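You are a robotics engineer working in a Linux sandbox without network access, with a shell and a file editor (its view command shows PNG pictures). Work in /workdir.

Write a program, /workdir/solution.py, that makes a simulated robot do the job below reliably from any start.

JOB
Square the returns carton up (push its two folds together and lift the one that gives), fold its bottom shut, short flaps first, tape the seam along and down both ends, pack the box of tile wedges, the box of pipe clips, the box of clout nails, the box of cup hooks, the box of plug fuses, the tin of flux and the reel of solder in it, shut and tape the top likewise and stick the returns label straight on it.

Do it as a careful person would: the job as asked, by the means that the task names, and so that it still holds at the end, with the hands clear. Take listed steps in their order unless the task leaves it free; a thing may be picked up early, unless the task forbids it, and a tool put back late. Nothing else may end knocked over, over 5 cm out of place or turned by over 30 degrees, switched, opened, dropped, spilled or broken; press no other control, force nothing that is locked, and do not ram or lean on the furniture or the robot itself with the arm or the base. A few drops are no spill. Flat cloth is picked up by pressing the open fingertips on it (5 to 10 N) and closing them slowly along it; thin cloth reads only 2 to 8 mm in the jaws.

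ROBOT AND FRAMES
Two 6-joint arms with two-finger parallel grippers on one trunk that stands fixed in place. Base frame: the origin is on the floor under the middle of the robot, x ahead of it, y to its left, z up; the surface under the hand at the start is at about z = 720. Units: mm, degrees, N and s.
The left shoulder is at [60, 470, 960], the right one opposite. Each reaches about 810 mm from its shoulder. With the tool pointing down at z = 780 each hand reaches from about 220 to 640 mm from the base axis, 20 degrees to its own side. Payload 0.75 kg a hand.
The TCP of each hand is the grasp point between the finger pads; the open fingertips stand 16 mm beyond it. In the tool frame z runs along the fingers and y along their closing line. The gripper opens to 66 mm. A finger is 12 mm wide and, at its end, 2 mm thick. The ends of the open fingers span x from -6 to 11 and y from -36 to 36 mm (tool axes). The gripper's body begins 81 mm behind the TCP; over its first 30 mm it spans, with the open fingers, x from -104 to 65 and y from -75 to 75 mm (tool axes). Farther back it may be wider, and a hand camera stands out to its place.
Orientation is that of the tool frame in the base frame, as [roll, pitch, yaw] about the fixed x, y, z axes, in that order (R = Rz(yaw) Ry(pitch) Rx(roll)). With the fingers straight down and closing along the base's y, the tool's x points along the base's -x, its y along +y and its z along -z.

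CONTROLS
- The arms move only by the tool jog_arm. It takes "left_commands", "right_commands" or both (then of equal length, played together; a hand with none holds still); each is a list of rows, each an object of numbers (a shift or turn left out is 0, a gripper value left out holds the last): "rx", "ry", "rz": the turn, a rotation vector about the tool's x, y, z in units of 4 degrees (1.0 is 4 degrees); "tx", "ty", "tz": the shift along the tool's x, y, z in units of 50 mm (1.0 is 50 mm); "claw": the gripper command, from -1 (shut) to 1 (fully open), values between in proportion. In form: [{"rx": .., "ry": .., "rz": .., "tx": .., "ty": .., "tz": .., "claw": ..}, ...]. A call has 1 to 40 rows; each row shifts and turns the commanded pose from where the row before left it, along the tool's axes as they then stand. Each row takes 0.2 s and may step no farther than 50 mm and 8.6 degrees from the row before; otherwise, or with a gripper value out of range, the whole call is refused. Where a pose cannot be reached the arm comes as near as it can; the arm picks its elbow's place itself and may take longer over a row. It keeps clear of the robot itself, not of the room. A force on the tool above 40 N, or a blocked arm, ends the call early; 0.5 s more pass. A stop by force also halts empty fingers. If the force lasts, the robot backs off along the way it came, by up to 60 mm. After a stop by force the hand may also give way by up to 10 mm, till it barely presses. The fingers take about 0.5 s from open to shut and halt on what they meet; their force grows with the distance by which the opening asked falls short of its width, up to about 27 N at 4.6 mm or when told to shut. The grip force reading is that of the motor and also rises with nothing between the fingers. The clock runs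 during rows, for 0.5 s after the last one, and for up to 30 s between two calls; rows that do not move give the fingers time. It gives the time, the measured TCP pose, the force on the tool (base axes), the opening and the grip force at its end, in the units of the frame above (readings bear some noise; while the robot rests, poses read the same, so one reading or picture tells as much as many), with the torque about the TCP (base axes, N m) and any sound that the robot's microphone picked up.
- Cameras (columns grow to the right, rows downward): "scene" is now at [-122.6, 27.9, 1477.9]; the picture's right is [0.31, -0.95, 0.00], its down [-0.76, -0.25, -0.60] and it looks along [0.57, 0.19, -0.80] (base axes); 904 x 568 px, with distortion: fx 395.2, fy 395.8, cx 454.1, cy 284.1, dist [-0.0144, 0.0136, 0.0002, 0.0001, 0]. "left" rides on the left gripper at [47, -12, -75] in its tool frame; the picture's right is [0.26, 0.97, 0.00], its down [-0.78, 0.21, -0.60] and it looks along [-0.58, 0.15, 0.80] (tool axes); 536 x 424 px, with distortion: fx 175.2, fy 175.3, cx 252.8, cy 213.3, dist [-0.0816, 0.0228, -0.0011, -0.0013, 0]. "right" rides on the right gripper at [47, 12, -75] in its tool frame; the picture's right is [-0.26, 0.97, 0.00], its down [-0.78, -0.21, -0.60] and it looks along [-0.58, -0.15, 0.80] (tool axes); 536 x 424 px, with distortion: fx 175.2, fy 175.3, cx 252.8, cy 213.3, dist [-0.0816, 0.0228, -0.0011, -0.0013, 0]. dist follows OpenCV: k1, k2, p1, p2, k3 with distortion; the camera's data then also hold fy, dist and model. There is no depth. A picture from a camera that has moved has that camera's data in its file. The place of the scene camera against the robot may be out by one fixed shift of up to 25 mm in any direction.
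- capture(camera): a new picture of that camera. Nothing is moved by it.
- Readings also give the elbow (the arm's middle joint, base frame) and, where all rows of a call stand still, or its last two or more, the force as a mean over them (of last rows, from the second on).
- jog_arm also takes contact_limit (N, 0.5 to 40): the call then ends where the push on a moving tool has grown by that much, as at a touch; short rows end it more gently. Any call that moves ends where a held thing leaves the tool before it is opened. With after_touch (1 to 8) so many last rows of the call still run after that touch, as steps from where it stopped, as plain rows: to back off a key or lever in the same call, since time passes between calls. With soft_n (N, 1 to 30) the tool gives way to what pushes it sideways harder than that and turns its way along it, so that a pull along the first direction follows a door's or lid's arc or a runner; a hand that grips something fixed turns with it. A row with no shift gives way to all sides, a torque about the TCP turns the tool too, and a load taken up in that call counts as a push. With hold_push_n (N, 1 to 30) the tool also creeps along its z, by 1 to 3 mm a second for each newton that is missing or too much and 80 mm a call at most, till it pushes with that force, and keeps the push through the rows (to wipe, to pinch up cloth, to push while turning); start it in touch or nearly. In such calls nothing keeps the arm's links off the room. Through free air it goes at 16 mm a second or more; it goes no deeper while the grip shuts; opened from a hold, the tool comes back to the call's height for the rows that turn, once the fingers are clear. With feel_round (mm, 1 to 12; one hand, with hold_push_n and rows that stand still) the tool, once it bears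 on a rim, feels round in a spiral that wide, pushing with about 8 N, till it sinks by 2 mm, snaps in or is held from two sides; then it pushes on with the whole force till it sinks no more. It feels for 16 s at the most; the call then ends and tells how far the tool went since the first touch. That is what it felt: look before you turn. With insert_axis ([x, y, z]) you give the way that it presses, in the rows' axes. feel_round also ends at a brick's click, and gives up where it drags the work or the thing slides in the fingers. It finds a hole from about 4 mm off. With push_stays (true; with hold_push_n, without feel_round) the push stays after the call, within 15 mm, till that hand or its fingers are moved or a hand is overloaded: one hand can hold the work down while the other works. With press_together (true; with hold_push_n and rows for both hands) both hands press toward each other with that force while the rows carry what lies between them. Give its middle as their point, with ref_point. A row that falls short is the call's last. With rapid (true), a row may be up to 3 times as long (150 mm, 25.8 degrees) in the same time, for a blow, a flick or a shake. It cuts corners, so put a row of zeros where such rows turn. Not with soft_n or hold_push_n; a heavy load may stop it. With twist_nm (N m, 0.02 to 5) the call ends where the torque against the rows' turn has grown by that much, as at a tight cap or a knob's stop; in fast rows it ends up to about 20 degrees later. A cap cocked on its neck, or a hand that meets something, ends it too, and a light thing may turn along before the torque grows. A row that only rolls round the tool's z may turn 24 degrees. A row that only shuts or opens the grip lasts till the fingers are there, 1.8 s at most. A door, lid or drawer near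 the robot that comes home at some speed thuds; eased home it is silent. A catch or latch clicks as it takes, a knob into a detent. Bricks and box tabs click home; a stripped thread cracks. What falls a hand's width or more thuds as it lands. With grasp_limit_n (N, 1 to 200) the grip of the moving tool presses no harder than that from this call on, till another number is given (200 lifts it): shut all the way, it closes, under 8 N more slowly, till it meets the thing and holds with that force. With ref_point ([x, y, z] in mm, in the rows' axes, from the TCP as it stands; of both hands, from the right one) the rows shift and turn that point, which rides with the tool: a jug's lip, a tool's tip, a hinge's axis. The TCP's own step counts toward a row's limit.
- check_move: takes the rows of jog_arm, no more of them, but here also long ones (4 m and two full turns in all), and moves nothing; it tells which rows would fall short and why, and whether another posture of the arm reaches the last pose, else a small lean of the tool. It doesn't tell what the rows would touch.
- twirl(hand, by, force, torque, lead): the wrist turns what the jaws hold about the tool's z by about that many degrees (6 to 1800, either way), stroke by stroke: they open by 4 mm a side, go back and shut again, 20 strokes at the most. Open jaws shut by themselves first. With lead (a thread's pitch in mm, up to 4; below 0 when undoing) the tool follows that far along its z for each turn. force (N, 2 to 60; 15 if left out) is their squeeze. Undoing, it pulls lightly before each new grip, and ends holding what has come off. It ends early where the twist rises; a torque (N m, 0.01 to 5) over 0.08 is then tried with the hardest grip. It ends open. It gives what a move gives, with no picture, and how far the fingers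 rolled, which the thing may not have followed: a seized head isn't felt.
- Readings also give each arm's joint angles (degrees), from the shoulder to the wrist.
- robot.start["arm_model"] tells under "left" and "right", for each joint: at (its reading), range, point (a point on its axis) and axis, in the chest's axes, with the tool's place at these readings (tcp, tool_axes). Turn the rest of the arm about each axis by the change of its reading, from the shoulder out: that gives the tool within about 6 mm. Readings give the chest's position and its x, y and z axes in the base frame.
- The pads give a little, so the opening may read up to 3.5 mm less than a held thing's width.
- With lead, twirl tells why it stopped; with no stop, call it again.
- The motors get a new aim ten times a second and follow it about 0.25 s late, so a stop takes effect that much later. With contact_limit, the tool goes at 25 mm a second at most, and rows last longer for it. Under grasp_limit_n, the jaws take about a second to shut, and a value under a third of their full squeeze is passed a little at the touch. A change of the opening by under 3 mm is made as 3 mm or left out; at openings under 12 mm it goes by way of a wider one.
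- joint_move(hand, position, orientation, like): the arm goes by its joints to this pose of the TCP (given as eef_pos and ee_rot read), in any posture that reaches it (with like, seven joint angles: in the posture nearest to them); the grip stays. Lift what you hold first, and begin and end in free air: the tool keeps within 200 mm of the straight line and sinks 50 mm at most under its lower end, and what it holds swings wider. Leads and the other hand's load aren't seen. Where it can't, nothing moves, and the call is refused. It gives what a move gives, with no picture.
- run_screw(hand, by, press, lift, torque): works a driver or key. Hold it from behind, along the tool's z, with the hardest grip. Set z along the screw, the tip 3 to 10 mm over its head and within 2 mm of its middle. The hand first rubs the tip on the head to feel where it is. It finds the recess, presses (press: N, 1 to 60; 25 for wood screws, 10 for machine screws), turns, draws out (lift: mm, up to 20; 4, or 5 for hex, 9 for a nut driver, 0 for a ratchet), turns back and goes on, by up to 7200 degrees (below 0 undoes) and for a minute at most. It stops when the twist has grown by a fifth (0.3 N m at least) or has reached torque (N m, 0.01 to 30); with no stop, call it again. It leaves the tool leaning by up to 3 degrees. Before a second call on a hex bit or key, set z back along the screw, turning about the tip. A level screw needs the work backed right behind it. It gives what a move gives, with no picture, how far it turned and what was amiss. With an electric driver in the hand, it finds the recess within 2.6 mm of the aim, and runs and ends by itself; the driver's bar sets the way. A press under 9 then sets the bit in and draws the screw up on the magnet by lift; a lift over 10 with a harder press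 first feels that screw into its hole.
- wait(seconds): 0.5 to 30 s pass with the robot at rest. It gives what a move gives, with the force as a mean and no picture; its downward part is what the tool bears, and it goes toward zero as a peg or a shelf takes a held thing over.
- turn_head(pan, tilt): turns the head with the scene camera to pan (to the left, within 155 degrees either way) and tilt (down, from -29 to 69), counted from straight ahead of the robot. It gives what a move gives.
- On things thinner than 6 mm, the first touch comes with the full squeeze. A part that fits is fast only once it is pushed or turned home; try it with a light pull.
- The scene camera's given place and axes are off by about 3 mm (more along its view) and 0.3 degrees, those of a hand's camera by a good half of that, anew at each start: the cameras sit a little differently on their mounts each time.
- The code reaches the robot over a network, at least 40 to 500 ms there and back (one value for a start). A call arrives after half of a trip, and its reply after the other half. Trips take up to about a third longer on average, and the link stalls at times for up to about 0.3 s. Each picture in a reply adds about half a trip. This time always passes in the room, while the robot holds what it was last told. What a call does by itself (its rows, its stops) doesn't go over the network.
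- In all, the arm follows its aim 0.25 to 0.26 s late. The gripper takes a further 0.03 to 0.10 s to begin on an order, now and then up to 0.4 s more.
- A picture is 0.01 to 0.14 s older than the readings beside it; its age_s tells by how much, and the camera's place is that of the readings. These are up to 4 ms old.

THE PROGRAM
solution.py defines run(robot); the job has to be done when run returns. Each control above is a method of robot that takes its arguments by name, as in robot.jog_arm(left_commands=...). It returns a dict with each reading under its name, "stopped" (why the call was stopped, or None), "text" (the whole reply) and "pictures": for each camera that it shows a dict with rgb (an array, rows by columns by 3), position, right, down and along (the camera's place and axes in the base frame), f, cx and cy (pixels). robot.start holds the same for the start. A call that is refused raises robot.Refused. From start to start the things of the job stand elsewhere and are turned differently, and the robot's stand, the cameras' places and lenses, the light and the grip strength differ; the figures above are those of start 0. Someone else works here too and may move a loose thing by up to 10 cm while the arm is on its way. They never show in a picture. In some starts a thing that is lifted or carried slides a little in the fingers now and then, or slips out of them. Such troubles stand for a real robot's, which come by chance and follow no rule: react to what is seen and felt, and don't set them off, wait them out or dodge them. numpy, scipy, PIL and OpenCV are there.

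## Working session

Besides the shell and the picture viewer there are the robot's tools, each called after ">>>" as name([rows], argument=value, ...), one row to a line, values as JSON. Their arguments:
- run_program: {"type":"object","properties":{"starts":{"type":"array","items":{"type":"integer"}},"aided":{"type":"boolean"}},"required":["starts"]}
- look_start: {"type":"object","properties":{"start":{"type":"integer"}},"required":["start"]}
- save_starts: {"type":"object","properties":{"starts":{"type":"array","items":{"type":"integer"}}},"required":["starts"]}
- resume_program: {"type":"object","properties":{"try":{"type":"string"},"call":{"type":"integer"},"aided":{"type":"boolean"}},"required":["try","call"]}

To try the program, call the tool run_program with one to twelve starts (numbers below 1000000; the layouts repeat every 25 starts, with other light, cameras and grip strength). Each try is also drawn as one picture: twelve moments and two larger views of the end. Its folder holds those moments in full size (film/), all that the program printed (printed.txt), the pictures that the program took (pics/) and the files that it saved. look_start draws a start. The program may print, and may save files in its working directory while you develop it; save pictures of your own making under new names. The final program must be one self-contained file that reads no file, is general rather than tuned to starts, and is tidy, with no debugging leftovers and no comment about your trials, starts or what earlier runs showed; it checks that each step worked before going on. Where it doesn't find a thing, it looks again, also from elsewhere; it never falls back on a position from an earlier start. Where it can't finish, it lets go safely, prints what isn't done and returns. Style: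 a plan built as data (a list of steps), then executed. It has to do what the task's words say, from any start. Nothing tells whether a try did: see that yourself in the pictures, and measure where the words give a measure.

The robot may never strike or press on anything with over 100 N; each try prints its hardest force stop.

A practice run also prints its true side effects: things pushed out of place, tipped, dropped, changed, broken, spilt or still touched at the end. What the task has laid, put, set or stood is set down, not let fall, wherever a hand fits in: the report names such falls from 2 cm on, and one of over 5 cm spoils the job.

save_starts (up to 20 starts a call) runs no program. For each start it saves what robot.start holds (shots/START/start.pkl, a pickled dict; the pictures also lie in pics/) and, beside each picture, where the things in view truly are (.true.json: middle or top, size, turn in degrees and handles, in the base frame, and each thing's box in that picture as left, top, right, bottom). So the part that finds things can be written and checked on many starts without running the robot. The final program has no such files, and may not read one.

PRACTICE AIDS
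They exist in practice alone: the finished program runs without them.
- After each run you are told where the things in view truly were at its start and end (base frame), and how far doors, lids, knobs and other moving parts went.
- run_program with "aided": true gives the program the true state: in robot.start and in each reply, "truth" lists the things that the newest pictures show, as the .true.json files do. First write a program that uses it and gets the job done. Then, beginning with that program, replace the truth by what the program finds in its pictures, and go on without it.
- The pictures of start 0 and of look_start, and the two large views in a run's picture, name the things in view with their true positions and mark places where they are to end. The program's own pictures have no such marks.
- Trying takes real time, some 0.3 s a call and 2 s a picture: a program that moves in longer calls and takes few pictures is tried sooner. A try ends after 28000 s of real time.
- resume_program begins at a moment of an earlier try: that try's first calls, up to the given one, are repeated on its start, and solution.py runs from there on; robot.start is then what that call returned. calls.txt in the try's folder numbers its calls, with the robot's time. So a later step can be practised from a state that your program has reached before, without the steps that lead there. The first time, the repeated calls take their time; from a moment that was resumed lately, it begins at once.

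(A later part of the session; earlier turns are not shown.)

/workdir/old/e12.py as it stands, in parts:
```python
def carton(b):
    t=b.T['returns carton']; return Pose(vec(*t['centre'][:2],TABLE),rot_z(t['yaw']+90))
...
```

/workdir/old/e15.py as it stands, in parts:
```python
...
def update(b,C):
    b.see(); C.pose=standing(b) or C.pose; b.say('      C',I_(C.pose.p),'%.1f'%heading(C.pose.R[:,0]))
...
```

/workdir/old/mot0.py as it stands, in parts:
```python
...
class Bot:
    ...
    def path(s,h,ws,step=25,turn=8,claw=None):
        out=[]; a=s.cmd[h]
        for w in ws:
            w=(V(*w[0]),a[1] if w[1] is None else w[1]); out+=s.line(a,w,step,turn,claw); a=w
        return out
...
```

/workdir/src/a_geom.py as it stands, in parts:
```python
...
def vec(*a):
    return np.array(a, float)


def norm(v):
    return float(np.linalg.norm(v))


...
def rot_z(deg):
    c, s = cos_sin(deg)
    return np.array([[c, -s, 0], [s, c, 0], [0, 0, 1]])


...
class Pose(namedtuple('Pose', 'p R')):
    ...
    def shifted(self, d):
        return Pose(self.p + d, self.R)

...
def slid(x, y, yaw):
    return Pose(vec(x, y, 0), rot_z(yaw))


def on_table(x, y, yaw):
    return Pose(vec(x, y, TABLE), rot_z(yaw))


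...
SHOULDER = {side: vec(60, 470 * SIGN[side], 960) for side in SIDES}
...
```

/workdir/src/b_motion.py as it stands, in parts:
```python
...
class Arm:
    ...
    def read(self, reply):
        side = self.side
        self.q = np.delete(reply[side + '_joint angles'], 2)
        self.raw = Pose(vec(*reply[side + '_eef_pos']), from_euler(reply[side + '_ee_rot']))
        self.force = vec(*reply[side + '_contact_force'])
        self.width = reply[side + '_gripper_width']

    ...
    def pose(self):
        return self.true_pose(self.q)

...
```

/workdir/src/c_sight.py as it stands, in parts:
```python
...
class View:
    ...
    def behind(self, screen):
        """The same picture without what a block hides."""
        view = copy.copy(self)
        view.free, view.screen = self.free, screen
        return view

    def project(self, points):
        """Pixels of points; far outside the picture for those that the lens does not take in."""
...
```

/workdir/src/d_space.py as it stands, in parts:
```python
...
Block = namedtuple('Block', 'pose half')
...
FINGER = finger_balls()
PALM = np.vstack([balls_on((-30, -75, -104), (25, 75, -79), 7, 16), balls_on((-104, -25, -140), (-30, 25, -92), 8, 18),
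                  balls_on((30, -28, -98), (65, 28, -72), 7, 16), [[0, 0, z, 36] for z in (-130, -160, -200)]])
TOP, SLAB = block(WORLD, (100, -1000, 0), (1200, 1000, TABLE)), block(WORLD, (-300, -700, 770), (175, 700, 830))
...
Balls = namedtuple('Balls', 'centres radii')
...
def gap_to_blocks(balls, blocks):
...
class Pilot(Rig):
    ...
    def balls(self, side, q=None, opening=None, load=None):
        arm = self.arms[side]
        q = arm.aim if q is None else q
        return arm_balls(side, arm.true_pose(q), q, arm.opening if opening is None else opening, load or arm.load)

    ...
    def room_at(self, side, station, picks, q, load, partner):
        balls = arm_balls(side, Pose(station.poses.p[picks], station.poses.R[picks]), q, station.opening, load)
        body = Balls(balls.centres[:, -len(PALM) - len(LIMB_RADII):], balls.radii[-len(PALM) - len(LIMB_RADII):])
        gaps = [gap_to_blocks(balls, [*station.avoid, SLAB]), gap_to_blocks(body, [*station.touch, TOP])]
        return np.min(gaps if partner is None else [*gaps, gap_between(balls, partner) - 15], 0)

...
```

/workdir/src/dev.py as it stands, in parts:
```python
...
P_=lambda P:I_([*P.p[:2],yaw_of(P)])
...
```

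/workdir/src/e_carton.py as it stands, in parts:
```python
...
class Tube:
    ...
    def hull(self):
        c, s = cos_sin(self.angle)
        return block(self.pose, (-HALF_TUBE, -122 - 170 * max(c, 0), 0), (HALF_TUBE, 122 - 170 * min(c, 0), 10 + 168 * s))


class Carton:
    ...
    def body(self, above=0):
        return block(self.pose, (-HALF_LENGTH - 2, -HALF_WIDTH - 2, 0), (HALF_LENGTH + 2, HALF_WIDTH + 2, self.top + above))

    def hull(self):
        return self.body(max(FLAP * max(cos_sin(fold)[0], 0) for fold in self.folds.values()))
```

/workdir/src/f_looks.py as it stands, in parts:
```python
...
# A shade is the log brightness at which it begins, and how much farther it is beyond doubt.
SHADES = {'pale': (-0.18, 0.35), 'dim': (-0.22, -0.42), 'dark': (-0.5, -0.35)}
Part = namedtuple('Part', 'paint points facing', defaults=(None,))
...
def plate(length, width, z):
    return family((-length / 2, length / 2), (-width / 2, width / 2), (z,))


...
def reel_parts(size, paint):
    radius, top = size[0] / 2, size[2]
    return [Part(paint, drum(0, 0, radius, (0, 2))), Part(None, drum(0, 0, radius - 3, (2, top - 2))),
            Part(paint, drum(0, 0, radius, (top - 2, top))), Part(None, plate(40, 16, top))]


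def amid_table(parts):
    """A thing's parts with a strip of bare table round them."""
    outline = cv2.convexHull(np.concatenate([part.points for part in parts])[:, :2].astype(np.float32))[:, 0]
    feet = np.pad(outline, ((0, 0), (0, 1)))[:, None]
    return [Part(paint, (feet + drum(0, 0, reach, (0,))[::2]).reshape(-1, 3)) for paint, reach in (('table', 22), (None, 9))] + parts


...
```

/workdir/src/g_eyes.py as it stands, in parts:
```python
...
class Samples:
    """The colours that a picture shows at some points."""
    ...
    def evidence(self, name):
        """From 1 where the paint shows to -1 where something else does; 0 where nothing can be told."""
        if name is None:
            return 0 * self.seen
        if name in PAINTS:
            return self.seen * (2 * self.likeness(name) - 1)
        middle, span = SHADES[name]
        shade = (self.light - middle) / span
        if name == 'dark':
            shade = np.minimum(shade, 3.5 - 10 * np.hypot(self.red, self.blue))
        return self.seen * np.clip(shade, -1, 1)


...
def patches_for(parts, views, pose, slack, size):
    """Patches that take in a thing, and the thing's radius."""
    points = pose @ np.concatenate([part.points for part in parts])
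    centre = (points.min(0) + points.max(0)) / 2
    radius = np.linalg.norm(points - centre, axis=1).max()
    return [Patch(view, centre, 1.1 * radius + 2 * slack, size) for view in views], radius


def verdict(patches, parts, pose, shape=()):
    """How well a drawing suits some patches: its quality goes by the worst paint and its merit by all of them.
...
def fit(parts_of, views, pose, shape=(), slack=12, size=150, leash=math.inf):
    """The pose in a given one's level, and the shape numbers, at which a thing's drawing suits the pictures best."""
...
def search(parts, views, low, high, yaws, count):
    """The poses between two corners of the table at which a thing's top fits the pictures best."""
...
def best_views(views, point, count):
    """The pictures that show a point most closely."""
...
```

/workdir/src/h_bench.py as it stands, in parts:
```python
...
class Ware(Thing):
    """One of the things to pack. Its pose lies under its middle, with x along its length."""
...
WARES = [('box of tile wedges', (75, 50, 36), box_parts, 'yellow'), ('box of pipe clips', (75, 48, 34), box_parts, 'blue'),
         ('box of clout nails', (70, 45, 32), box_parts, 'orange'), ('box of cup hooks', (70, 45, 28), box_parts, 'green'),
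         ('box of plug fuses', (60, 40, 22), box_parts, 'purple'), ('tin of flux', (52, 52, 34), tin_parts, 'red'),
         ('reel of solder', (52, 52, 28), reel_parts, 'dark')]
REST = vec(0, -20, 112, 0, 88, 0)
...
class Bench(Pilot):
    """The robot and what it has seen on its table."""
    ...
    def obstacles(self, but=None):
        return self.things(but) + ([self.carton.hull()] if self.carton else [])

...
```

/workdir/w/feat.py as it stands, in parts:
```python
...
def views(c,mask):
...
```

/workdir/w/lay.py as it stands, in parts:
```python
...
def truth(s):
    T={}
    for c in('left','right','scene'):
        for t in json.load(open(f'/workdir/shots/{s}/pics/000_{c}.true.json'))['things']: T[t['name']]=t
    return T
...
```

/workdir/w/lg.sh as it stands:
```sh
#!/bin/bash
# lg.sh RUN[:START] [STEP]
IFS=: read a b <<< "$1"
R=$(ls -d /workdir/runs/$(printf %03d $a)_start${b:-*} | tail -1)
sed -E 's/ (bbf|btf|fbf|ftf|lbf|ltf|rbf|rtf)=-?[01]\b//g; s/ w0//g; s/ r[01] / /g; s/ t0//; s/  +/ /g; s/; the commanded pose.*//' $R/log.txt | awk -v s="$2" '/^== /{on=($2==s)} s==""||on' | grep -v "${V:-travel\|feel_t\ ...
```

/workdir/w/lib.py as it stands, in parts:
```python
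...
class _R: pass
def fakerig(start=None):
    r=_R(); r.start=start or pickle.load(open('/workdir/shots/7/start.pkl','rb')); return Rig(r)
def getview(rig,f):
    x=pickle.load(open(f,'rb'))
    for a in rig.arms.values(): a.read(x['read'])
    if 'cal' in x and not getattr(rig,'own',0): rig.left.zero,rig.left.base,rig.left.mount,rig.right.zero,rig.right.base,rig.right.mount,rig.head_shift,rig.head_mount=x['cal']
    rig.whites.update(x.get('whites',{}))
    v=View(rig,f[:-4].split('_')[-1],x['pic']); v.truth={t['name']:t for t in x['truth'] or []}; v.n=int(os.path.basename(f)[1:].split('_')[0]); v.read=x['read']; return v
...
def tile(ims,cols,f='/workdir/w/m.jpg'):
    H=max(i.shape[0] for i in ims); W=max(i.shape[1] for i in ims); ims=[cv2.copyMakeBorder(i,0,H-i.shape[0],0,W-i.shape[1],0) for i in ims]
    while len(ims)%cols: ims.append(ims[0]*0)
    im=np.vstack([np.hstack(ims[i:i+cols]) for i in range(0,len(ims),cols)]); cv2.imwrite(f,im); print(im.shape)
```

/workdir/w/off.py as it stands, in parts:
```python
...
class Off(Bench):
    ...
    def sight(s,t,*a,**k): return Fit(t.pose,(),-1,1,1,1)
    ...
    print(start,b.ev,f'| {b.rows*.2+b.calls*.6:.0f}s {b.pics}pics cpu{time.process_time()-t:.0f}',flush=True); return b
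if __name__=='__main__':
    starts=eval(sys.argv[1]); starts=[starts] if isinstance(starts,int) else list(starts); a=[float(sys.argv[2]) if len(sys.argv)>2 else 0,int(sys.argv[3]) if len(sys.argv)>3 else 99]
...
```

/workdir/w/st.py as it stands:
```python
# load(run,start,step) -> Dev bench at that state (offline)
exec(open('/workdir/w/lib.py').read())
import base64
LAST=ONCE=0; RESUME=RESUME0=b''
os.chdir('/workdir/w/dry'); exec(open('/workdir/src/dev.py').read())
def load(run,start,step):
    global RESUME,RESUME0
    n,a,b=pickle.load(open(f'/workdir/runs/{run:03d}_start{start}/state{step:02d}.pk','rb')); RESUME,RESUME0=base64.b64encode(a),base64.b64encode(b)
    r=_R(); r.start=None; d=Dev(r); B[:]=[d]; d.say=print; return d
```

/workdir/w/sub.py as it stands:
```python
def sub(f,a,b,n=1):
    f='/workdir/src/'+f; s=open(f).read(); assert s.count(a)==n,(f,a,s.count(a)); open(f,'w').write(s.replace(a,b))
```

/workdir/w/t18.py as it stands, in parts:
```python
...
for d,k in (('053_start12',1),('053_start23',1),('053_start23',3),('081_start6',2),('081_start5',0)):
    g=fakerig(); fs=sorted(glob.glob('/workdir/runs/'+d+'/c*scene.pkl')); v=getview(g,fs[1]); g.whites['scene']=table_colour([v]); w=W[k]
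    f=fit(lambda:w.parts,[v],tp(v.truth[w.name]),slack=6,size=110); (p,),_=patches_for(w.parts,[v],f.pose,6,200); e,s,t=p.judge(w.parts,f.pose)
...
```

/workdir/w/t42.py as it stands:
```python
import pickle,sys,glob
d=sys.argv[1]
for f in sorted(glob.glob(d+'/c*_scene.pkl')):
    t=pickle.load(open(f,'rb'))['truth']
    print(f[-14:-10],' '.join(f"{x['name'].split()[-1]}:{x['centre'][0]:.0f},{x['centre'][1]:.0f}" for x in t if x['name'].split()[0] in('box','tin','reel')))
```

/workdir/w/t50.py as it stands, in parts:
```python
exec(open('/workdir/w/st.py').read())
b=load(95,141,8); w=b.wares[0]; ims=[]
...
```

>>> run_program(starts=[7])

```text
start 7: the program ran to its end; ended at 72 s after 264 calls; force stops 0; side effects: none; picture: runs/096_start7/film.png
truly, at the start (base frame, mm): returns carton middle [390.0, -75.0, 722.0], turned -90.0 degrees; box of tile wedges middle [391.0, 173.0, 738.0], turned -16.0 degrees; returns carton inside top [345.0, -75.0, 808.0], turned -90.0 degrees; box of pipe clips middle [247.0, 144.0, 737.0], turned -10.0 degrees; box of clout nails middle [556.0, 247.0, 736.0], turned 45.0 degrees; box of cup hooks middle [244.0, 295.0, 734.0], turned -54.0 degrees; box of plug fuses middle [572.0, -89.0, 731.0], turned -177.0 degrees; tin of flux middle [621.0, 72.0, 737.0], turned -66.0 degrees; reel of solder middle [452.0, 312.0, 734.0], turned -78.0 degrees; returns label middle [615.0, -395.0, 795.0], turned -90.0 degrees; returns carton front bottom flap middle [296.0, -75.0, 722.0], turned to 0.0 degrees (shut 90.0, open 0.0); returns carton left bottom flap middle [300.0, -40.0, 729.0], turned to 0.0 degrees (shut 90.0, open 0.0); returns carton left wall middle [390.0, -40.0, 729.0], turned to 2.0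 degrees (shut 90.0, open 0.0); returns carton back bottom flap middle [296.0, -245.0, 732.0], turned to 0.0 degrees (shut 90.0, open 0.0); returns carton back wall middle [390.0, -245.0, 732.0], turned to 178.0 degrees (shut 90.0, open 0.0); returns carton left top flap middle [480.0, -40.0, 729.0], turned to 0.0 degrees (shut 90.0, open 0.0)
truly, at the end (base frame, mm): returns carton middle [390.0, -75.0, 722.0], turned -90.0 degrees; box of tile wedges middle [391.0, 173.0, 738.0], turned -16.0 degrees; returns carton inside top [345.0, -75.0, 808.0], turned -90.0 degrees; box of pipe clips middle [247.0, 144.0, 737.0], turned -10.0 degrees; box of clout nails middle [556.0, 247.0, 736.0], turned 45.0 degrees; box of cup hooks middle [244.0, 295.0, 734.0], turned -54.0 degrees; box of plug fuses middle [572.0, -89.0, 731.0], turned -177.0 degrees; tin of flux middle [621.0, 72.0, 737.0], turned -66.0 degrees; reel of solder middle [452.0, 312.0, 734.0], turned -78.0 degrees; returns label middle [615.0, -395.0, 795.0], turned -90.0 degrees; red tape gun middle [424.0, -523.0, 749.0], turned 5.0 degrees; returns carton back bottom flap middle [296.0, -245.0, 732.0], turned to 0.0 degrees (shut 90.0, open 0.0); returns carton back wall middle [390.0, -245.0, 732.0], turned to 178.0 degrees (shut 90.0, open 0.0); returns carton back top flap middle [484.0, -245.0, 732.0], turned to 0.0 degrees (shut 90.0, open 0.0)
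truly, parts that move: returns carton front bottom flap turns from 90 (shut) to 0 (open) degrees: 0 at the start, 0 to 0 on the way, 0 at the end; returns carton left bottom flap turns from 90 (shut) to 0 (open) degrees: 0 at the start, 0 to 0 on the way, 0 at the end; returns carton left wall turns from 90 (shut) to 0 (open) degrees: 2 at the start, 2 to 2 on the way, 2 at the end; returns carton back bottom flap turns from 90 (shut) to 0 (open) degrees: 0 at the start, 0 to 0 on the way, 0 at the end; returns carton back wall turns from 90 (shut) to 0 (open) degrees: 178 at the start, 178 to 178 on the way, 178 at the end; returns carton left top flap turns from 90 (shut) to 0 (open) degrees: 0 at the start, 0 to 0 on the way, 0 at the end; returns carton back top flap turns from 90 (shut) to 0 (open) degrees: 0 at the start, 0 to 0 on the way, 0 at the end
left hand would fall short: row 16, 17, 18, 19, 20, 21, 22, 23, 24, 25, 26, 27, 28, 29, 30, 31, 32, 33, 34, 35, 36, 37, 38 (row 16: the arm would meet the robot's body; short by 8.0 mm and 0.0 degrees; no clear posture reaches the last pose from here)
```

```bash
cd /workdir; cat > w/t51.py <<'E'
exec(open('/workdir/w/lib.py').read())
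D=pickle.load(open('/workdir/runs/096_start7/body.pk','rb')); r=_R(); r.start=pickle.load(open('/workdir/shots/7/start.pkl','rb')); b=Bench(r); out=[]; ok=[]
nf=2*len(FINGER); npalm=len(PALM)
def parts(side,q):
    B=b.balls(side,q); g=gap_to_blocks(Balls(B.centres[:,None],B.radii[:,None]),[SLAB]); return B,g
for side,qs,t in D:
    m=re.search(r"row (\d+): the arm would meet",t)
    if not m:
        if 'short' in t and 'every' not in t: continue
        ok.append(min(parts(side,q)[1].min() for q in qs)); continue
    k=int(m.group(1))-4
    if k<1: continue
    s=float(re.search(r'short by ([\d.]+)',t).group(1)); q=qs[k]+min(s/8,1)*(qs[k-1]-qs[k])
    B,g=parts(side,q); i=g.argmin(); name='finger' if i<nf else 'limb%d'%(i-nf-npalm) if i>=nf+npalm else 'palm%s'%PALM[i-nf,:3].round()
    out.append((g.min(),name,B.centres[i].round(),side[0],q))
pickle.dump(out,open('w/t51.pk','wb'))
print(len(out),len(ok),np.percentile(ok,(0,10,50)),np.percentile([o[0] for o in out],(0,10,50,90,100)))
for o in sorted(out,key=lambda o:-o[0])[:150:4]: print('%.0f'%o[0],*o[1:4])
E
python3 w/t51.py
```

```text
194 64 [ 0.58  3.48 21.1 ] [ -5.51   2.88   6.52  41.97 100.  ]
100 finger [ 112. -424.  952.] r
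100 finger [139. 456. 928.] l
71 finger [ 161. -353.  902.] r
64 finger [134. 374. 896.] l
56 finger [ 172. -465.  888.] r
39 finger [ 171. -380.  870.] r
22 palm[-23. -68. -86.] [202. 429. 842.] l
12 palm[-23. -68. -86.] [182.  -3. 848.] l
10 palm[-23.  68. -86.] [ 41. 275. 847.] l
9 palm[ -96.   17. -100.] [ 64. 308. 847.] l
9 finger [173. -30. 840.] r
9 finger [174. 466. 840.] l
8 finger [ 136. -186.  840.] r
8 finger [161. -26. 839.] r
8 finger [146. 299. 839.] l
8 finger [ 185. -295.  839.] r
7 palm[   0.    0. -160.] [198. -65. 867.] l
7 finger [155. 172. 839.] l
7 finger [ 163. -183.  838.] l
7 finger [113. -11. 838.] r
7 palm[   0.    0. -160.] [212. 143. 852.] l
7 finger [157. -50. 838.] l
7 finger [ 165. -307.  838.] r
7 finger [ 142. -182.  838.] r
7 finger [132.  27. 843.] l
6 palm[ -96.  -17. -100.] [ 182. -225.  843.] r
6 palm[ -96.  -17. -100.] [ 72. 165. 844.] l
6 finger [ 180. -234.  840.] r
6 palm[ -96.  -17. -100.] [  50. -112.  844.] r
6 finger [164. 156. 837.] l
6 finger [ 99. -76. 837.] r
6 palm[ -96.   17. -100.] [162. 273. 844.] l
5 finger [ 160. -237.  837.] r
5 finger [172.  21. 837.] l
5 finger [121. 198. 836.] r
5 finger [180.  -5. 835.] l
5 finger [ 184. -333.  835.] r
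4 finger [169. 143. 836.] r
```

```bash
cd /workdir; cat >> w/t51.py <<'E'
print('limbs',[(round(float(o[0])),o[1],o[2].tolist()) for o in out if 'limb' in o[1]])
for o in out:
    if o[0]>13:
        B=b.balls({'l':'left','r':'right'}[o[3]],o[4]); S=SHOULDER[{'l':'left','r':'right'}[o[3]]]
        n=nf+npalm; c=B.centres[:n]; d=np.maximum(np.linalg.norm((c-S)[:,:2],axis=1),(c[:,2]-S[2])+50)-B.radii[:n]; i=d.argmin(); print('%.0f'%d[i],(c[i]-S).round(),end='; ')
E
python3 w/t51.py | tail -2; w/lg.sh 95:144 1 | cut -c1-200 | head -20
```

```text
limbs []
87 [ 83. -41.  32.]; 55 [ -8. -62.   7.]; 67 [ 58.  36. -19.]; 68 [57. 47.  7.]; 86 [ 84. -44.  -5.]; 60 [ 51. -42.  13.]; 74 [68. 23. 32.]; 86 [ 75. -45.  43.]; 95 [ 96.  12. -58.]; 68 [ 38. -22.  25.]; 71 [ 58. -51.  19.]; 105 [ 36. 100. -87.]; 81 [-18. -86.  18.]; 83 [ 89.   3. -11.]; 84 [ 90. -23. -35.]; 67 [ 67. -13. -23.]; 71 [76. 19. -9.]; 81 [ 70.  43. -45.]; 76 [ 74. -36.  14.]; 95 [ 76. -64.  53.]; 57 [59. 21.  6.]; 84 [ 92.   9. -21.]; 101 [ 72.  82. -58.]; 48 [ 43. -25.  -2.]; 74 [ 77.  28. -26.]; 109 [102. -41. -73.]; 85 [ 71. -58. -24.]; 64 [65. 30. 16.]; == 1 clear the working room n=58 t=130 cpu=41
 [59s] bw=178
 carton 273,-44,17 -> 273,-44,17 0 q0.93
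 hand sees box of pipe clips q0.50 220,203,89 -> 222,203,88 err 2,0,0
63 convey L 228,205,754 e 1,1,1 F 0,-1,1 w66
65 convey L 226,205,842 e -1,1,-1 F 0,0,-3 w49
67 convey L 552,164,762 e 3,2,12 F -6,4,14 w49
69 convey L 549,165,837 e 0,2,-3 F 1,-1,-3 w56
 [71s] C 273,-42,722 y-73 bw=178
 carton 273,-44,17 -> 273,-44,17 1 q0.93
 hand sees box of cup hooks q0.57 319,244,49 -> 319,243,49 err 3,-2,0
75 convey L 319,244,745 e 0,1,0 F 0,1,1 w61
77 convey L 318,244,833 e -1,1,-2 F 1,0,-3 w44
79 convey L 281,251,745 e 0,0,0 F 0,1,6 w44
81 convey L 279,253,833 e -1,1,-2 F 0,1,-2 w53
 [83s] C 273,-42,722 y-73 bw=178
 carton 273,-44,17 -> 273,-44,17 0 q0.94
 TROUBLE an arm fell short at row 24 (row 24: the arm would meet the robot's body; short by 5.0 mm and 0.0 degrees)
86 drag R 238,119,754 e 0,0,0 F 3,5,2 SHORT row 24short by 5.0 mm and 0.0 degrees)
!! clear the working room: an arm fell short at row 24 (row 24: the arm would meet the robot's body; short by 5.0 mm and 0.0 degrees)
```

```bash
cd /workdir; cat > /tmp/e.py <<'E'
exec(open('/workdir/w/sub.py').read())
sub('d_space.py',"""        gaps = [gap_to_blocks(balls, [*station.avoid, SLAB]), gap_to_blocks(body, [*station.touch, TOP])]
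""","""        shunned = Block(SLAB.pose.shifted(-1.5 * station.push), SLAB.half + 6)
        gaps = [gap_to_blocks(balls, [*station.avoid, SLAB, shunned]), gap_to_blocks(body, [*station.touch, TOP])]
""")
E
python3 /tmp/e.py; w/lg.sh 95:142 14 | cut -c1-160 | head -32; w/lg.sh 95:140 14 | cut -c1-160 | head -8; grep -n "reel" runs/095_start140/log.txt | head -5;  grep -n "reel" runs/095_start142/log.txt | head -3; python3 w/t42.py runs/095_start142 | tail -12 | cut -c1-200;  python3 w/t42.py runs/095_start140 | cut -c1-200 | tail -20
```

```text
== 14 pack the reel of solder n=264 t=797 cpu=59
 [265s] C 399,75,772 y-24 t90
 carton 371,-6,156 -> 371,-6,156 q0.73
 hand sees reel of solder q0.90 668,188,88 -> 668,189,87 err 5,-2,0
269 convey L 659,193,740 e -3,-1,-3 F -6,2,2 w66
!! pack the reel of solder: the grip has missed the reel of solder
 [273s] C 399,75,772 y-24 t90
 carton 371,-6,156 -> 371,-6,156 q0.74
 find reel of solder 1 705,169,74 q0.68 err 5,-3,0
 hand sees reel of solder q0.96 705,169,74 -> 705,171,76 err 5,-1,0
277 convey L 693,173,740 e -2,-1,0 F -8,3,5 w66
!! pack the reel of solder: the grip has missed the reel of solder
 [281s] C 399,75,772 y-24 t90
 carton 371,-6,156 -> 371,-6,156 q0.73
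 find reel of solder 1 730,161,71 q0.72 err 5,-3,0
!! pack the reel of solder: no hand can bring the reel of solder into the carton
 [282s] C 399,75,772 y-24 t90
 carton 371,-6,156 -> 371,-6,156 q0.74
!! pack the reel of solder: no hand can bring the reel of solder into the carton
 [283s] C 399,75,772 y-24 t90
 carton 371,-6,156 -> 371,-6,156 q0.74
!! pack the reel of solder: no hand can bring the reel of solder into the carton
 [284s] C 399,75,772 y-24 t90
 carton 371,-6,156 -> 371,-6,156 q0.74
!! pack the reel of solder: no hand can bring the reel of solder into the carton
 [285s] C 399,75,772 y-24 t90
 carton 371,-6,156 -> 371,-6,156 q0.74
!! pack the reel of solder: no hand can bring the reel of solder into the carton
 [286s] C 399,75,772 y-24 t90
 carton 371,-6,156 -> 371,-6,156 q0.73
!! pack the reel of solder: no hand can bring the reel of solder into the carton
!! FAILED at 14
== 14 pack the reel of solder n=290 t=986 cpu=67
 [291s] C 427,77,772 y-26 t90
 carton 385,-2,155 -> 385,-3,154 q0.71
 carton 385,-2,155 -> 385,-3,154 q0.71
 carton 385,-2,155 -> 385,-3,155 q0.71
 carton 385,-2,155 -> 385,-2,154 q0.71
 carton 385,-2,155 -> 385,-3,155 q0.70
!! pack the reel of solder: no hand can bring the reel of solder into the carton
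66:   find reel of solder 13 749,78,156 q0.27 err 101,203,0
150:   find reel of solder 1 False 
154:   find reel of solder 2 748,80,105 q0.21 err 100,205,0
169:   find reel of solder 1 False 
173:   find reel of solder 2 752,83,159 q0.25 err 104,208,0
66:   find reel of solder 13 668,188,87 q0.50 err 5,-3,0
325:== 14 pack the reel of solder n=264 t=797 cpu=59
331:   hand sees reel of solder q0.90 668,188,88 -> 668,189,87 err 5,-2,0
c239 wedges:413,-71 clips:440,8 nails:346,-37 hooks:372,37 fuses:615,91 flux:546,208 solder:663,191
c251 wedges:413,-71 clips:440,8 nails:346,-37 hooks:372,37 fuses:434,6 flux:546,208 solder:663,191
c252 wedges:413,-71 clips:440,8 nails:346,-37 hooks:372,37 fuses:434,6 flux:546,208 solder:663,191
c264 wedges:413,-71 clips:440,8 nails:346,-37 hooks:372,37 fuses:434,6 flux:357,-36 solder:663,191
c265 wedges:413,-71 clips:440,8 nails:346,-37 hooks:372,37 fuses:434,6 flux:357,-36 solder:663,191
c273 wedges:413,-71 clips:440,8 nails:346,-37 hooks:372,37 fuses:434,6 flux:357,-36 solder:700,172
c281 wedges:413,-71 clips:440,8 nails:346,-37 hooks:372,37 fuses:434,6 flux:357,-36 solder:725,164
c282 wedges:413,-71 clips:440,8 nails:346,-37 hooks:372,37 fuses:434,6 flux:357,-36 solder:725,164
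c283 wedges:413,-71 clips:440,8 nails:346,-37 hooks:372,37 fuses:434,6 flux:357,-36 solder:725,164
c284 wedges:413,-71 clips:440,8 nails:346,-37 hooks:372,37 fuses:434,6 flux:357,-36 solder:725,164
c285 wedges:413,-71 clips:440,8 nails:346,-37 hooks:372,37 fuses:434,6 flux:357,-36 solder:725,164
c286 wedges:413,-71 clips:440,8 nails:346,-37 hooks:372,37 fuses:434,6 flux:357,-36 solder:725,164
c214 wedges:451,180 clips:635,261 nails:360,250 hooks:540,240 fuses:297,205 flux:600,119 solder:648,-125
c225 wedges:426,-62 clips:635,261 nails:360,250 hooks:540,240 fuses:297,205 flux:600,119 solder:648,-125
c226 wedges:426,-62 clips:635,261 nails:360,250 hooks:540,240 fuses:297,205 flux:600,119 solder:648,-125
c238 wedges:426,-65 clips:462,11 nails:360,250 hooks:540,240 fuses:297,205 flux:600,119 solder:648,-125
c239 wedges:426,-65 clips:462,11 nails:360,250 hooks:540,240 fuses:297,205 flux:600,119 solder:648,-125
c251 wedges:434,-69 clips:461,10 nails:368,-35 hooks:540,240 fuses:297,205 flux:600,119 solder:648,-125
c252 wedges:434,-69 clips:461,10 nails:368,-35 hooks:540,240 fuses:297,205 flux:600,119 solder:648,-125
c264 wedges:434,-69 clips:467,6 nails:368,-35 hooks:400,38 fuses:297,205 flux:600,119 solder:648,-125
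c265 wedges:434,-69 clips:467,6 nails:368,-35 hooks:400,38 fuses:297,205 flux:600,119 solder:648,-125
c277 wedges:434,-69 clips:467,6 nails:368,-35 hooks:400,38 fuses:428,-61 flux:600,119 solder:648,-125
c278 wedges:434,-69 clips:467,6 nails:368,-35 hooks:400,38 fuses:428,-61 flux:600,119 solder:648,-125
c290 clips:467,6 nails:368,-35 hooks:400,38 fuses:429,-62 flux:379,-36 solder:648,-125
c291 clips:467,6 nails:368,-35 hooks:400,38 fuses:429,-62 flux:379,-36 solder:648,-125
c292 clips:467,6 nails:368,-35 hooks:400,38 fuses:429,-62 flux:379,-36 solder:648,-125
c293 clips:467,6 nails:368,-35 hooks:400,38 fuses:429,-62 flux:379,-36 solder:648,-125
c294 clips:467,6 nails:368,-35 hooks:400,38 fuses:429,-62 flux:379,-36 solder:648,-125
c295 clips:467,6 nails:368,-35 hooks:400,38 fuses:429,-62 flux:379,-36 solder:648,-125
c296 clips:467,6 nails:368,-35 hooks:400,38 fuses:429,-62 flux:379,-36 solder:648,-125
c297 clips:467,6 nails:368,-35 hooks:400,38 fuses:429,-62 flux:379,-36 solder:648,-125
c298 clips:467,6 nails:368,-35 hooks:400,38 fuses:429,-62 flux:379,-36 solder:648,-125
```

```bash
cd /workdir; cat > w/t52.py <<'E'
exec(open('/workdir/w/st.py').read())
b=load(95,140,1); w=b.wares[6]; d='/workdir/runs/095_start140'; fs=sorted(glob.glob(d+'/c*.pkl')); k=[i for i,f in enumerate(fs) if 'scene' in f][1]
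b.own=1; V=[getview(b,f) for f in fs[:k+1]]; views=[V[-1]]+V[1:-1]
print('guard',b.guards[0].pose@(-b.guards[0].half*(1,1,1)),b.high)
w.pose=w.near=None
vs=[v.behind(b.carton.hull()) for v in views if v.camera!='right']
for pose in search(w.parts,vs,*w.area,w.yaws,20)[:6]+[on_table(648,-125,0)]:
    a=b.sight(w,vs,pose,slack=12,size=70); pa,_=patches_for(w.setting,best_views(vs,a.pose.p,9),a.pose,0,70); g=verdict(pa,w.setting,a.pose)
    print(P_(pose),P_(a.pose),'alone q%.2f s%.2f amid q%.2f m%.2f s%.2f'%(a.quality,a.seen,g.quality,g.merit,g.seen))
ims=[]
for P in (vec(648,-125,735),vec(749,78,735)):
  for v in best_views(views,P,5):
    c=v.project(P[None])[0].astype(int); im=cv2.copyMakeBorder(v.rgb,60,60,60,60,0)[c[1]+20:c[1]+100,c[0]+20:c[0]+100,::-1]; ims.append(cv2.resize(im,None,fx=3,fy=3)); print(v.camera,end=' ')
tile(ims,5)
E
python3 w/t52.py
```

```text
guard [ 711.08 -271.55  720.  ] [706.08 290.3 ]
702,-296,30 688,-317,72 alone q0.91 s1.00 amid q0.44 m0.38 s1.00
646,-288,135 652,-317,120 alone q0.79 s1.00 amid q0.41 m0.32 s1.00
746,84,120 756,90,148 alone q0.28 s1.00 amid q0.26 m0.71 s1.00
170,132,105 161,133,106 alone q0.45 s1.00 amid q-0.09 m-0.82 s1.00
630,-104,135 629,-107,129 alone q-0.04 s1.00 amid q-0.07 m0.33 s1.00
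170,64,75 142,74,73 alone q0.39 s1.00 amid q0.01 m-0.50 s1.00
648,-125,0 639,-125,93 alone q0.17 s1.00 amid q0.16 m0.69 s1.00
left scene left right right right right left left left (480, 1200, 3)
```

View /workdir/w/m.jpg

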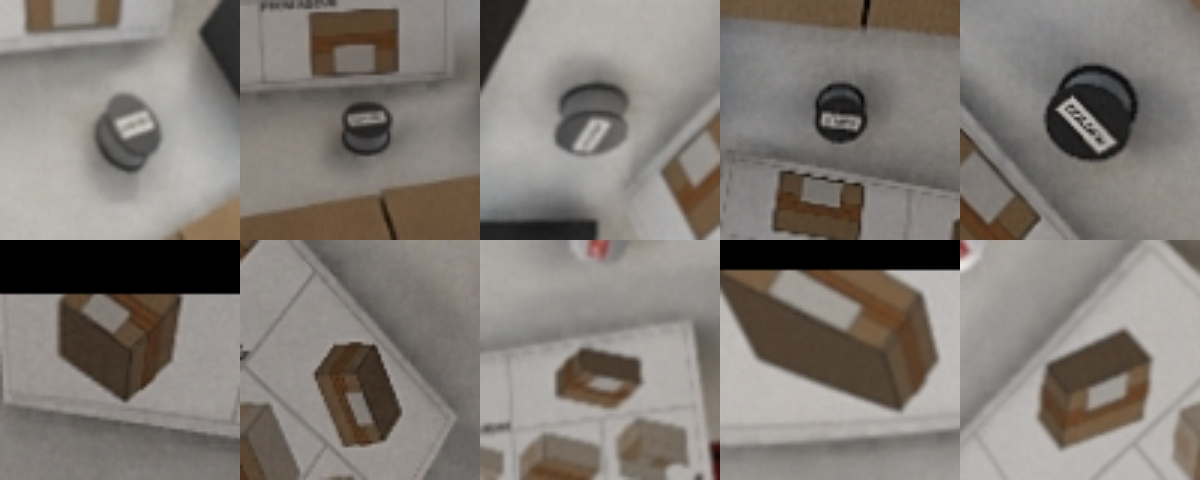

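```bash
cd /workdir; cat > w/t53.py <<'E'
# margin of true against best false candidate, for ware models, on survey pictures
exec(open('/workdir/w/st.py').read())
import multiprocessing as mp
def tp(t): return on_table(*t['centre'][:2],t['yaw'])
SHADES['sooty']=(-0.35,-0.35); SHADES['grey']=(-0.25,-0.35)
_ev=Samples.evidence
def ev(self,name):
    if name in('sooty','grey'):
        m,s=SHADES[name]; return self.seen*np.clip(np.minimum((self.light-m)/s,3.5-10*np.hypot(self.red,self.blue)),-1,1)
    return _ev(self,name)
Samples.evidence=ev
def variants():
    s=(52,52,28); r=26
    yield 'dark',reel_parts(s,'dark')
    yield 'sooty',reel_parts(s,'sooty')
    yield 'grey',reel_parts(s,'grey')
    yield 'grey+label',reel_parts(s,'grey')+[Part('pale',plate(36,12,28))]
def job(d):
    run,start=int(d.split('/')[-1][:3]),int(d.split('start')[-1]); b=load(run,start,1); b.say=lambda *a:0
    fs=sorted(glob.glob(d+'/c*.pkl')); k=[i for i,f in enumerate(fs) if 'scene' in f][1]
    b.own=1; V=[getview(b,f) for f in fs[:k+1]]; views=[V[-1]]+V[1:-1]; T={}
    for v in V[::-1]: T.update(v.truth)
    w=b.wares[6]; P=tp(T[w.name]); w.pose=None; o=[]; taken=b.obstacles()[run<90 and len(b.guards):]
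    for name,parts in variants():
        w.parts=parts; w.setting=amid_table(parts); row=[]
        for vs in (views,views[:1]):
            vs=[v.behind(b.carton.hull()) for v in vs]; tr=[(-9,-9)]; fa=[(-9,-9)]
            for pose in search(w.parts,vs,*w.area,w.yaws,14):
                if gap_to_blocks(Balls((pose @ w.middle)[None], np.zeros(1)), taken) <= 12: continue
                a=Bench.sight(b,w,vs,pose,slack=12,size=70); pa,_=patches_for(w.setting,best_views(vs,a.pose.p,9),a.pose,0,70); g=verdict(pa,w.setting,a.pose)
                if min(a.seen,g.seen)>.45: (tr if norm(a.pose.p-P.p)<20 else fa).append((g.merit,min(a.quality,g.quality)))
            row+=[*max(tr),*max([f for f in fa if f[1]>0.1]+[(-9,-9)])]
        o.append(row)
    return o
if __name__=='__main__':
    D=[d for d in sorted(sum((glob.glob('/workdir/runs/'+p+'_*') for p in sys.argv[1:]),[])) if os.path.exists(d+'/state01.pk')]
    R=np.array(mp.Pool(2).map(job,D,1)); pickle.dump((D,R),open('/workdir/w/t53.pk','wb'))
    for i,(n,_) in enumerate(variants()):
        for j,t in((0,'all'),(4,'scene')):
            r=R[:,i,j:j+4]; print(n,t,'true q',np.sort(r[:,1])[:5],'merit',np.sort(r[:,0])[:5],'false merit',np.sort(r[:,2])[-4:],'margin',np.sort(r[:,0]-r[:,2])[:4])
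E
export OMP_NUM_THREADS=1 OPENBLAS_NUM_THREADS=1; time python3 w/t53.py 095 085
```

```text
dark all true q [-0.32  0.34  0.35  0.45  0.5 ] merit [-0.09  0.94  0.99  1.06  1.15] false merit [0.39 0.4  0.54 0.62] margin [0.68 0.69 0.91 0.92]
dark scene true q [-9.    0.61  0.66  0.7   0.71] merit [-9.    1.33  1.34  1.34  1.36] false merit [0.82 0.84 0.94 0.97] margin [-9.74  0.59  0.65  0.69]
sooty all true q [-9.    0.49  0.58  0.6   0.66] merit [-9.    1.17  1.25  1.34  1.35] false merit [0.61 0.61 0.68 0.72] margin [-9.19  0.6   0.77  0.8 ]
sooty scene true q [-9.    0.6   0.73  0.77  0.81] merit [-9.    1.24  1.37  1.38  1.39] false merit [0.98 0.99 1.06 1.23] margin [-9.94  0.41  0.54  0.57]
grey all true q [-9.    0.6   0.65  0.7   0.72] merit [-9.    1.32  1.36  1.39  1.46] false merit [0.78 0.78 0.88 1.03] margin [-9.49  0.58  0.67  0.72]
grey scene true q [-9.    0.64  0.77  0.85  0.88] merit [-9.    1.18  1.39  1.4   1.42] false merit [1.2  1.24 1.31 1.37] margin [-10.15   0.11   0.38   0.45]
grey+label all true q [-9.    0.33  0.36  0.39  0.44] merit [-9.    1.    1.02  1.04  1.07] false merit [0.25 0.8  0.84 0.86] margin [0.   0.27 0.28 0.52]
grey+label scene true q [0.39 0.42 0.43 0.43 0.44] merit [0.97 1.14 1.14 1.16 1.16] false merit [0.67 0.68 0.69 0.72] margin [0.4  0.47 0.54 0.56]
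real	1m32.300s
user	2m40.916s
sys	0m15.999s
```

```bash
cd /workdir; python3 - <<'E'
import pickle,numpy as np
np.set_printoptions(linewidth=200,suppress=True,precision=2)
D,R=pickle.load(open('w/t53.pk','rb'))
for d,r in zip(D,R):
    if r[:,[0,4]].min()<0.9 or '140' in d: print(d); print(r)
E
```

```text
/workdir/runs/085_start107
[[ 1.21  0.59 -9.   -9.   -9.   -9.    0.74  0.3 ]
 [ 1.34  0.71  0.49  0.14 -9.   -9.    0.94  0.43]
 [ 1.39  0.7   0.62  0.24 -9.   -9.    1.15  0.55]
 [ 1.04  0.39 -9.   -9.    0.97  0.44  0.57  0.12]]
/workdir/runs/095_start136
[[-0.09 -0.32 -9.   -9.    1.41  0.8   0.82  0.48]
 [-9.   -9.    0.19  0.28  1.45  0.87  0.87  0.54]
 [-9.   -9.    0.49  0.11  1.48  0.91  0.9   0.6 ]
 [-9.   -9.   -9.   -9.    1.4   0.65  0.59  0.15]]
/workdir/runs/095_start140
[[ 1.15  0.5  -9.   -9.    1.42  0.66  0.73  0.17]
 [ 1.4   0.66 -0.25  0.19  1.65  0.81  0.99  0.36]
 [ 1.55  0.76  0.6   0.26  1.74  0.88  1.2   0.5 ]
 [ 1.16  0.46 -9.   -9.    1.18  0.45  0.54  0.1 ]]
```

```bash
cd /workdir; cat > w/t54.py <<'E'
# single hand-view quality, true pose against bare table
exec(open('/workdir/w/t53.py').read().split('def job')[0])
W=[Ware(*r) for r in WARES]
def job(d):
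    rig=fakerig(); out=[]; rs=np.random.default_rng(0); fs=sorted(glob.glob(d+'/c*.pkl')); wh=pickle.load(open(fs[-1],'rb')); rig.own=1
    rig.left.zero,rig.left.base,rig.left.mount,rig.right.zero,rig.right.base,rig.right.mount,rig.head_shift,rig.head_mount=wh['cal']
    if not wh['whites']: return []
    for f in fs:
        if 'scene' in f: continue
        v=getview(rig,f); rig.whites.update(wh['whites']); v=getview(rig,f)
        allp=[tp(t).p for t in v.truth.values()]
        for k,w in enumerate(W):
            t=v.truth.get(w.name)
            if not t or abs(t['centre'][2]-720-w.size[2]/2)>3: continue
            P=tp(t)
            if norm(P.p-v.pose.p)>(300 if k==6 else 230): continue
            Q=P@slid(*(rot_z(rs.uniform(0,360))[:2,0]*rs.uniform(60,100)),rs.uniform(-20,20))
            for n,parts in (variants() if k==6 else [(w.name,w.parts)]):
                a,b=(fit(lambda:parts,[v],x,slack=6,size=110,leash=30) for x in(P,Q))
                out.append((n,a.quality,a.seen,norm(a.pose.p-P.p),b.quality,b.seen,f[-32:],norm(b.pose.p-Q.p)))
    return out
if __name__=='__main__':
    R=sum(mp.Pool(2).map(job,sorted(glob.glob('/workdir/runs/095_*')+glob.glob('/workdir/runs/085_*')),1),[]); pickle.dump(R,open('/workdir/w/t54.pk','wb'))
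    for n in dict.fromkeys(r[0] for r in R):
        p=np.array([(r[1],r[3]) for r in R if r[0]==n and r[2]>.6]); g=np.array([r[4] for r in R if r[0]==n and r[5]>.6 and r[7]<25])
        print(n,len(p),'pos',np.percentile(p[:,0],(0,3,10,50)),'err',np.percentile(p[:,1],(50,90,100)),len(g),'neg',np.percentile(g,(50,90,100)) if len(g) else '')
E
export OMP_NUM_THREADS=1 OPENBLAS_NUM_THREADS=1; time python3 w/t54.py
```

```text
multiprocessing.pool.RemoteTraceback: 
"""
Traceback (most recent call last):
  File "/workdir/w/t54.py", line 11, in job
    allp=[tp(t).p for t in v.truth.values()]
          ~~^^^
  File "<string>", line 4, in tp
KeyError: 'centre'
"""

The above exception was the direct cause of the following exception:

Traceback (most recent call last):
  File "/workdir/w/t54.py", line 23, in <module>
    R=sum(mp.Pool(2).map(job,sorted(glob.glob('/workdir/runs/095_*')+glob.glob('/workdir/runs/085_*')),1),[]); pickle.dump(R,open('/workdir/w/t54.pk','wb'))
          ~~~~~~~~~~~~~~^^^^^^^^^^^^^^^^^^^^^^^^^^^^^^^^^^^^^^^^^^^^^^^^^^^^^^^^^^^^^^^^^^^^^^^^^^^^^^^^^
KeyError: 'centre'

real	0m0.820s
user	0m0.650s
sys	0m0.159s
```

```bash
cd /workdir; sed -i '/allp=/d' w/t54.py; export OMP_NUM_THREADS=1 OPENBLAS_NUM_THREADS=1; time python3 w/t54.py 2>&1 | tail -14
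```

```text
box of pipe clips 43 pos [0.45 0.49 0.51 0.6 ] err [ 2.53  6.74 15.55] 10 neg [-0.19  0.07  0.24]
box of clout nails 24 pos [0.57 0.58 0.6  0.67] err [3.87 6.14 7.19] 10 neg [-0.05  0.11  0.18]
dark 53 pos [-0.18 -0.03  0.57  0.9 ] err [2.79 5.93 9.4 ] 8 neg [-0.33  0.17  0.28]
sooty 53 pos [0.12 0.28 0.75 0.94] err [2.81 5.82 9.72] 7 neg [-0.17  0.15  0.36]
grey 53 pos [0.33 0.47 0.86 0.96] err [2.93 5.78 9.68] 7 neg [0.07 0.38 0.49]
grey+label 55 pos [0.29 0.4  0.5  0.63] err [2.85 5.86 9.71] 19 neg [-0.09  0.23  0.5 ]
box of plug fuses 24 pos [0.57 0.58 0.63 0.7 ] err [ 3.82  6.9  11.64] 8 neg [-0.25  0.19  0.27]
box of tile wedges 31 pos [0.36 0.42 0.48 0.61] err [4.1  7.03 8.54] 11 neg [0.   0.08 0.11]
box of cup hooks 33 pos [0.32 0.56 0.59 0.68] err [ 3.    7.82 12.6 ] 14 neg [-0.35 -0.    0.18]
tin of flux 32 pos [0.57 0.57 0.61 0.66] err [2.53 5.18 8.08] 8 neg [-0.94 -0.94 -0.94]
real	0m20.250s
user	0m38.336s
sys	0m0.615s
```

```bash
cd /workdir; cat > /tmp/e.py <<'E'
exec(open('/workdir/w/sub.py').read())
sub('f_looks.py',"'dark': (-0.5, -0.35)}","'dark': (-0.5, -0.35), 'sooty': (-0.3, -0.35)}")
sub('g_eyes.py',"        if name == 'dark':","        if name in ('dark', 'sooty'):")
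sub('h_bench.py',"reel_parts, 'dark')]","reel_parts, 'sooty')]")
E
python3 /tmp/e.py; cat > w/t55.py <<'E'
# scene-only: true and false candidates of all wares
exec(open('/workdir/w/st.py').read())
import multiprocessing as mp
def tp(t): return on_table(*t['centre'][:2],t['yaw'])
def job(d):
    run,start=int(d.split('/')[-1][:3]),int(d.split('start')[-1]); b=load(run,start,1); b.say=lambda *a:0
    f=sorted(glob.glob(d+'/c*scene.pkl'))[2]; b.own=1; v=getview(b,f); o=[]; vs=[v.behind(b.carton.hull())]
    for k,w in enumerate(b.wares):
        if w.name not in v.truth: continue
        P=tp(v.truth[w.name]); taken=b.obstacles(w)[run<90:]
        for pose in search(w.parts,vs,*w.area,w.yaws,20):
            if gap_to_blocks(Balls((pose @ w.middle)[None], np.zeros(1)), taken) <= 12: continue
            a=Bench.sight(b,w,vs,pose,slack=12,size=70); pa,_=patches_for(w.setting,vs,a.pose,0,70); g=verdict(pa,w.setting,a.pose)
            if min(a.seen,g.seen)>.45 and min(a.quality,g.quality)>0: o.append((k,norm(a.pose.p-P.p)<20,g.merit,min(a.quality,g.quality),*a.pose.p[:2],start,b.low[0],b.low[1],b.high[1]))
    return o
if __name__=='__main__':
    D=[d for d in sorted(sum((glob.glob('/workdir/runs/'+p+'_*') for p in sys.argv[1:]),[])) if os.path.exists(d+'/state01.pk')]
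    R=np.array(sum(mp.Pool(2).map(job,D,1),[])); pickle.dump(R,open('/workdir/w/t55.pk','wb'))
    for k in range(7):
        t=R[(R[:,0]==k)&(R[:,1]==1)]; f=R[(R[:,0]==k)&(R[:,1]==0)&(R[:,3]>.15)]; best=[t[t[:,6]==s][:,2].max() for s in set(t[:,6])]
        print(k,len(best),'true merit',np.sort(best)[:5],'false',len(f)); print(f[np.argsort(-f[:,2])[:(8 if k==6 else 2)],2:].round(2))
E
export OMP_NUM_THREADS=1 OPENBLAS_NUM_THREADS=1; time python3 w/t55.py 095 085
```

```text
0 23 true merit [0.71 0.94 1.01 1.07 1.08] false 15
[[   0.83    0.36  222.88  -64.31  143.    271.31 -425.15  489.64]
 [   0.74    0.26  757.51 -325.58  114.    187.46 -500.1   341.58]]
1 21 true merit [0.77 0.9  0.97 1.04 1.07] false 10
[[   0.74    0.27  759.76 -327.03  114.    187.46 -500.1   341.58]
 [   0.65    0.55  230.21  166.76  126.    207.4  -581.77  305.06]]
2 23 true merit [0.82 0.95 0.96 0.96 0.99] false 16
[[   0.73    0.27  762.08 -326.94  114.    187.46 -500.1   341.58]
 [   0.7     0.25  231.89   80.98  143.    271.31 -425.15  489.64]]
3 23 true merit [0.93 1.09 1.12 1.14 1.17] false 19
[[   0.73    0.28  233.23   87.5   143.    271.31 -425.15  489.64]
 [   0.7     0.32  232.8  -161.82  143.    271.31 -425.15  489.64]]
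4 23 true merit [0.85 0.99 1.04 1.18 1.22] false 24
[[   0.91    0.45  232.31   79.52  105.    229.83 -538.78  350.19]
 [   0.79    0.33  238.82   59.11  143.    271.31 -425.15  489.64]]
5 23 true merit [1.04 1.1  1.12 1.21 1.23] false 16
[[   0.21    0.44  456.8   402.08  110.    194.93 -552.91  348.29]
 [   0.14    0.28  486.01  457.17  100.    155.68 -476.1   393.04]]
6 22 true merit [1.11 1.37 1.39 1.4  1.47] false 78
[[   1.28    0.55  597.98  -99.2   138.    214.86 -619.1   316.79]
 [   1.19    0.55  712.32   30.23  143.    271.31 -425.15  489.64]
 [   1.18    0.56  730.19   13.61  143.    271.31 -425.15  489.64]
 [   1.17    0.5   705.51  256.4   103.    189.43 -557.05  340.01]
 [   1.12    0.5   494.89  308.64  143.    271.31 -425.15  489.64]
 [   1.09    0.42  609.7  -122.21  140.    260.57 -614.5   290.3 ]
 [   1.07    0.42  550.76   34.15  114.    187.46 -500.1   341.58]
 [   1.06    0.69  440.21 -298.03  143.    271.31 -425.15  489.64]]
real	0m25.057s
user	0m46.685s
sys	0m1.719s
```

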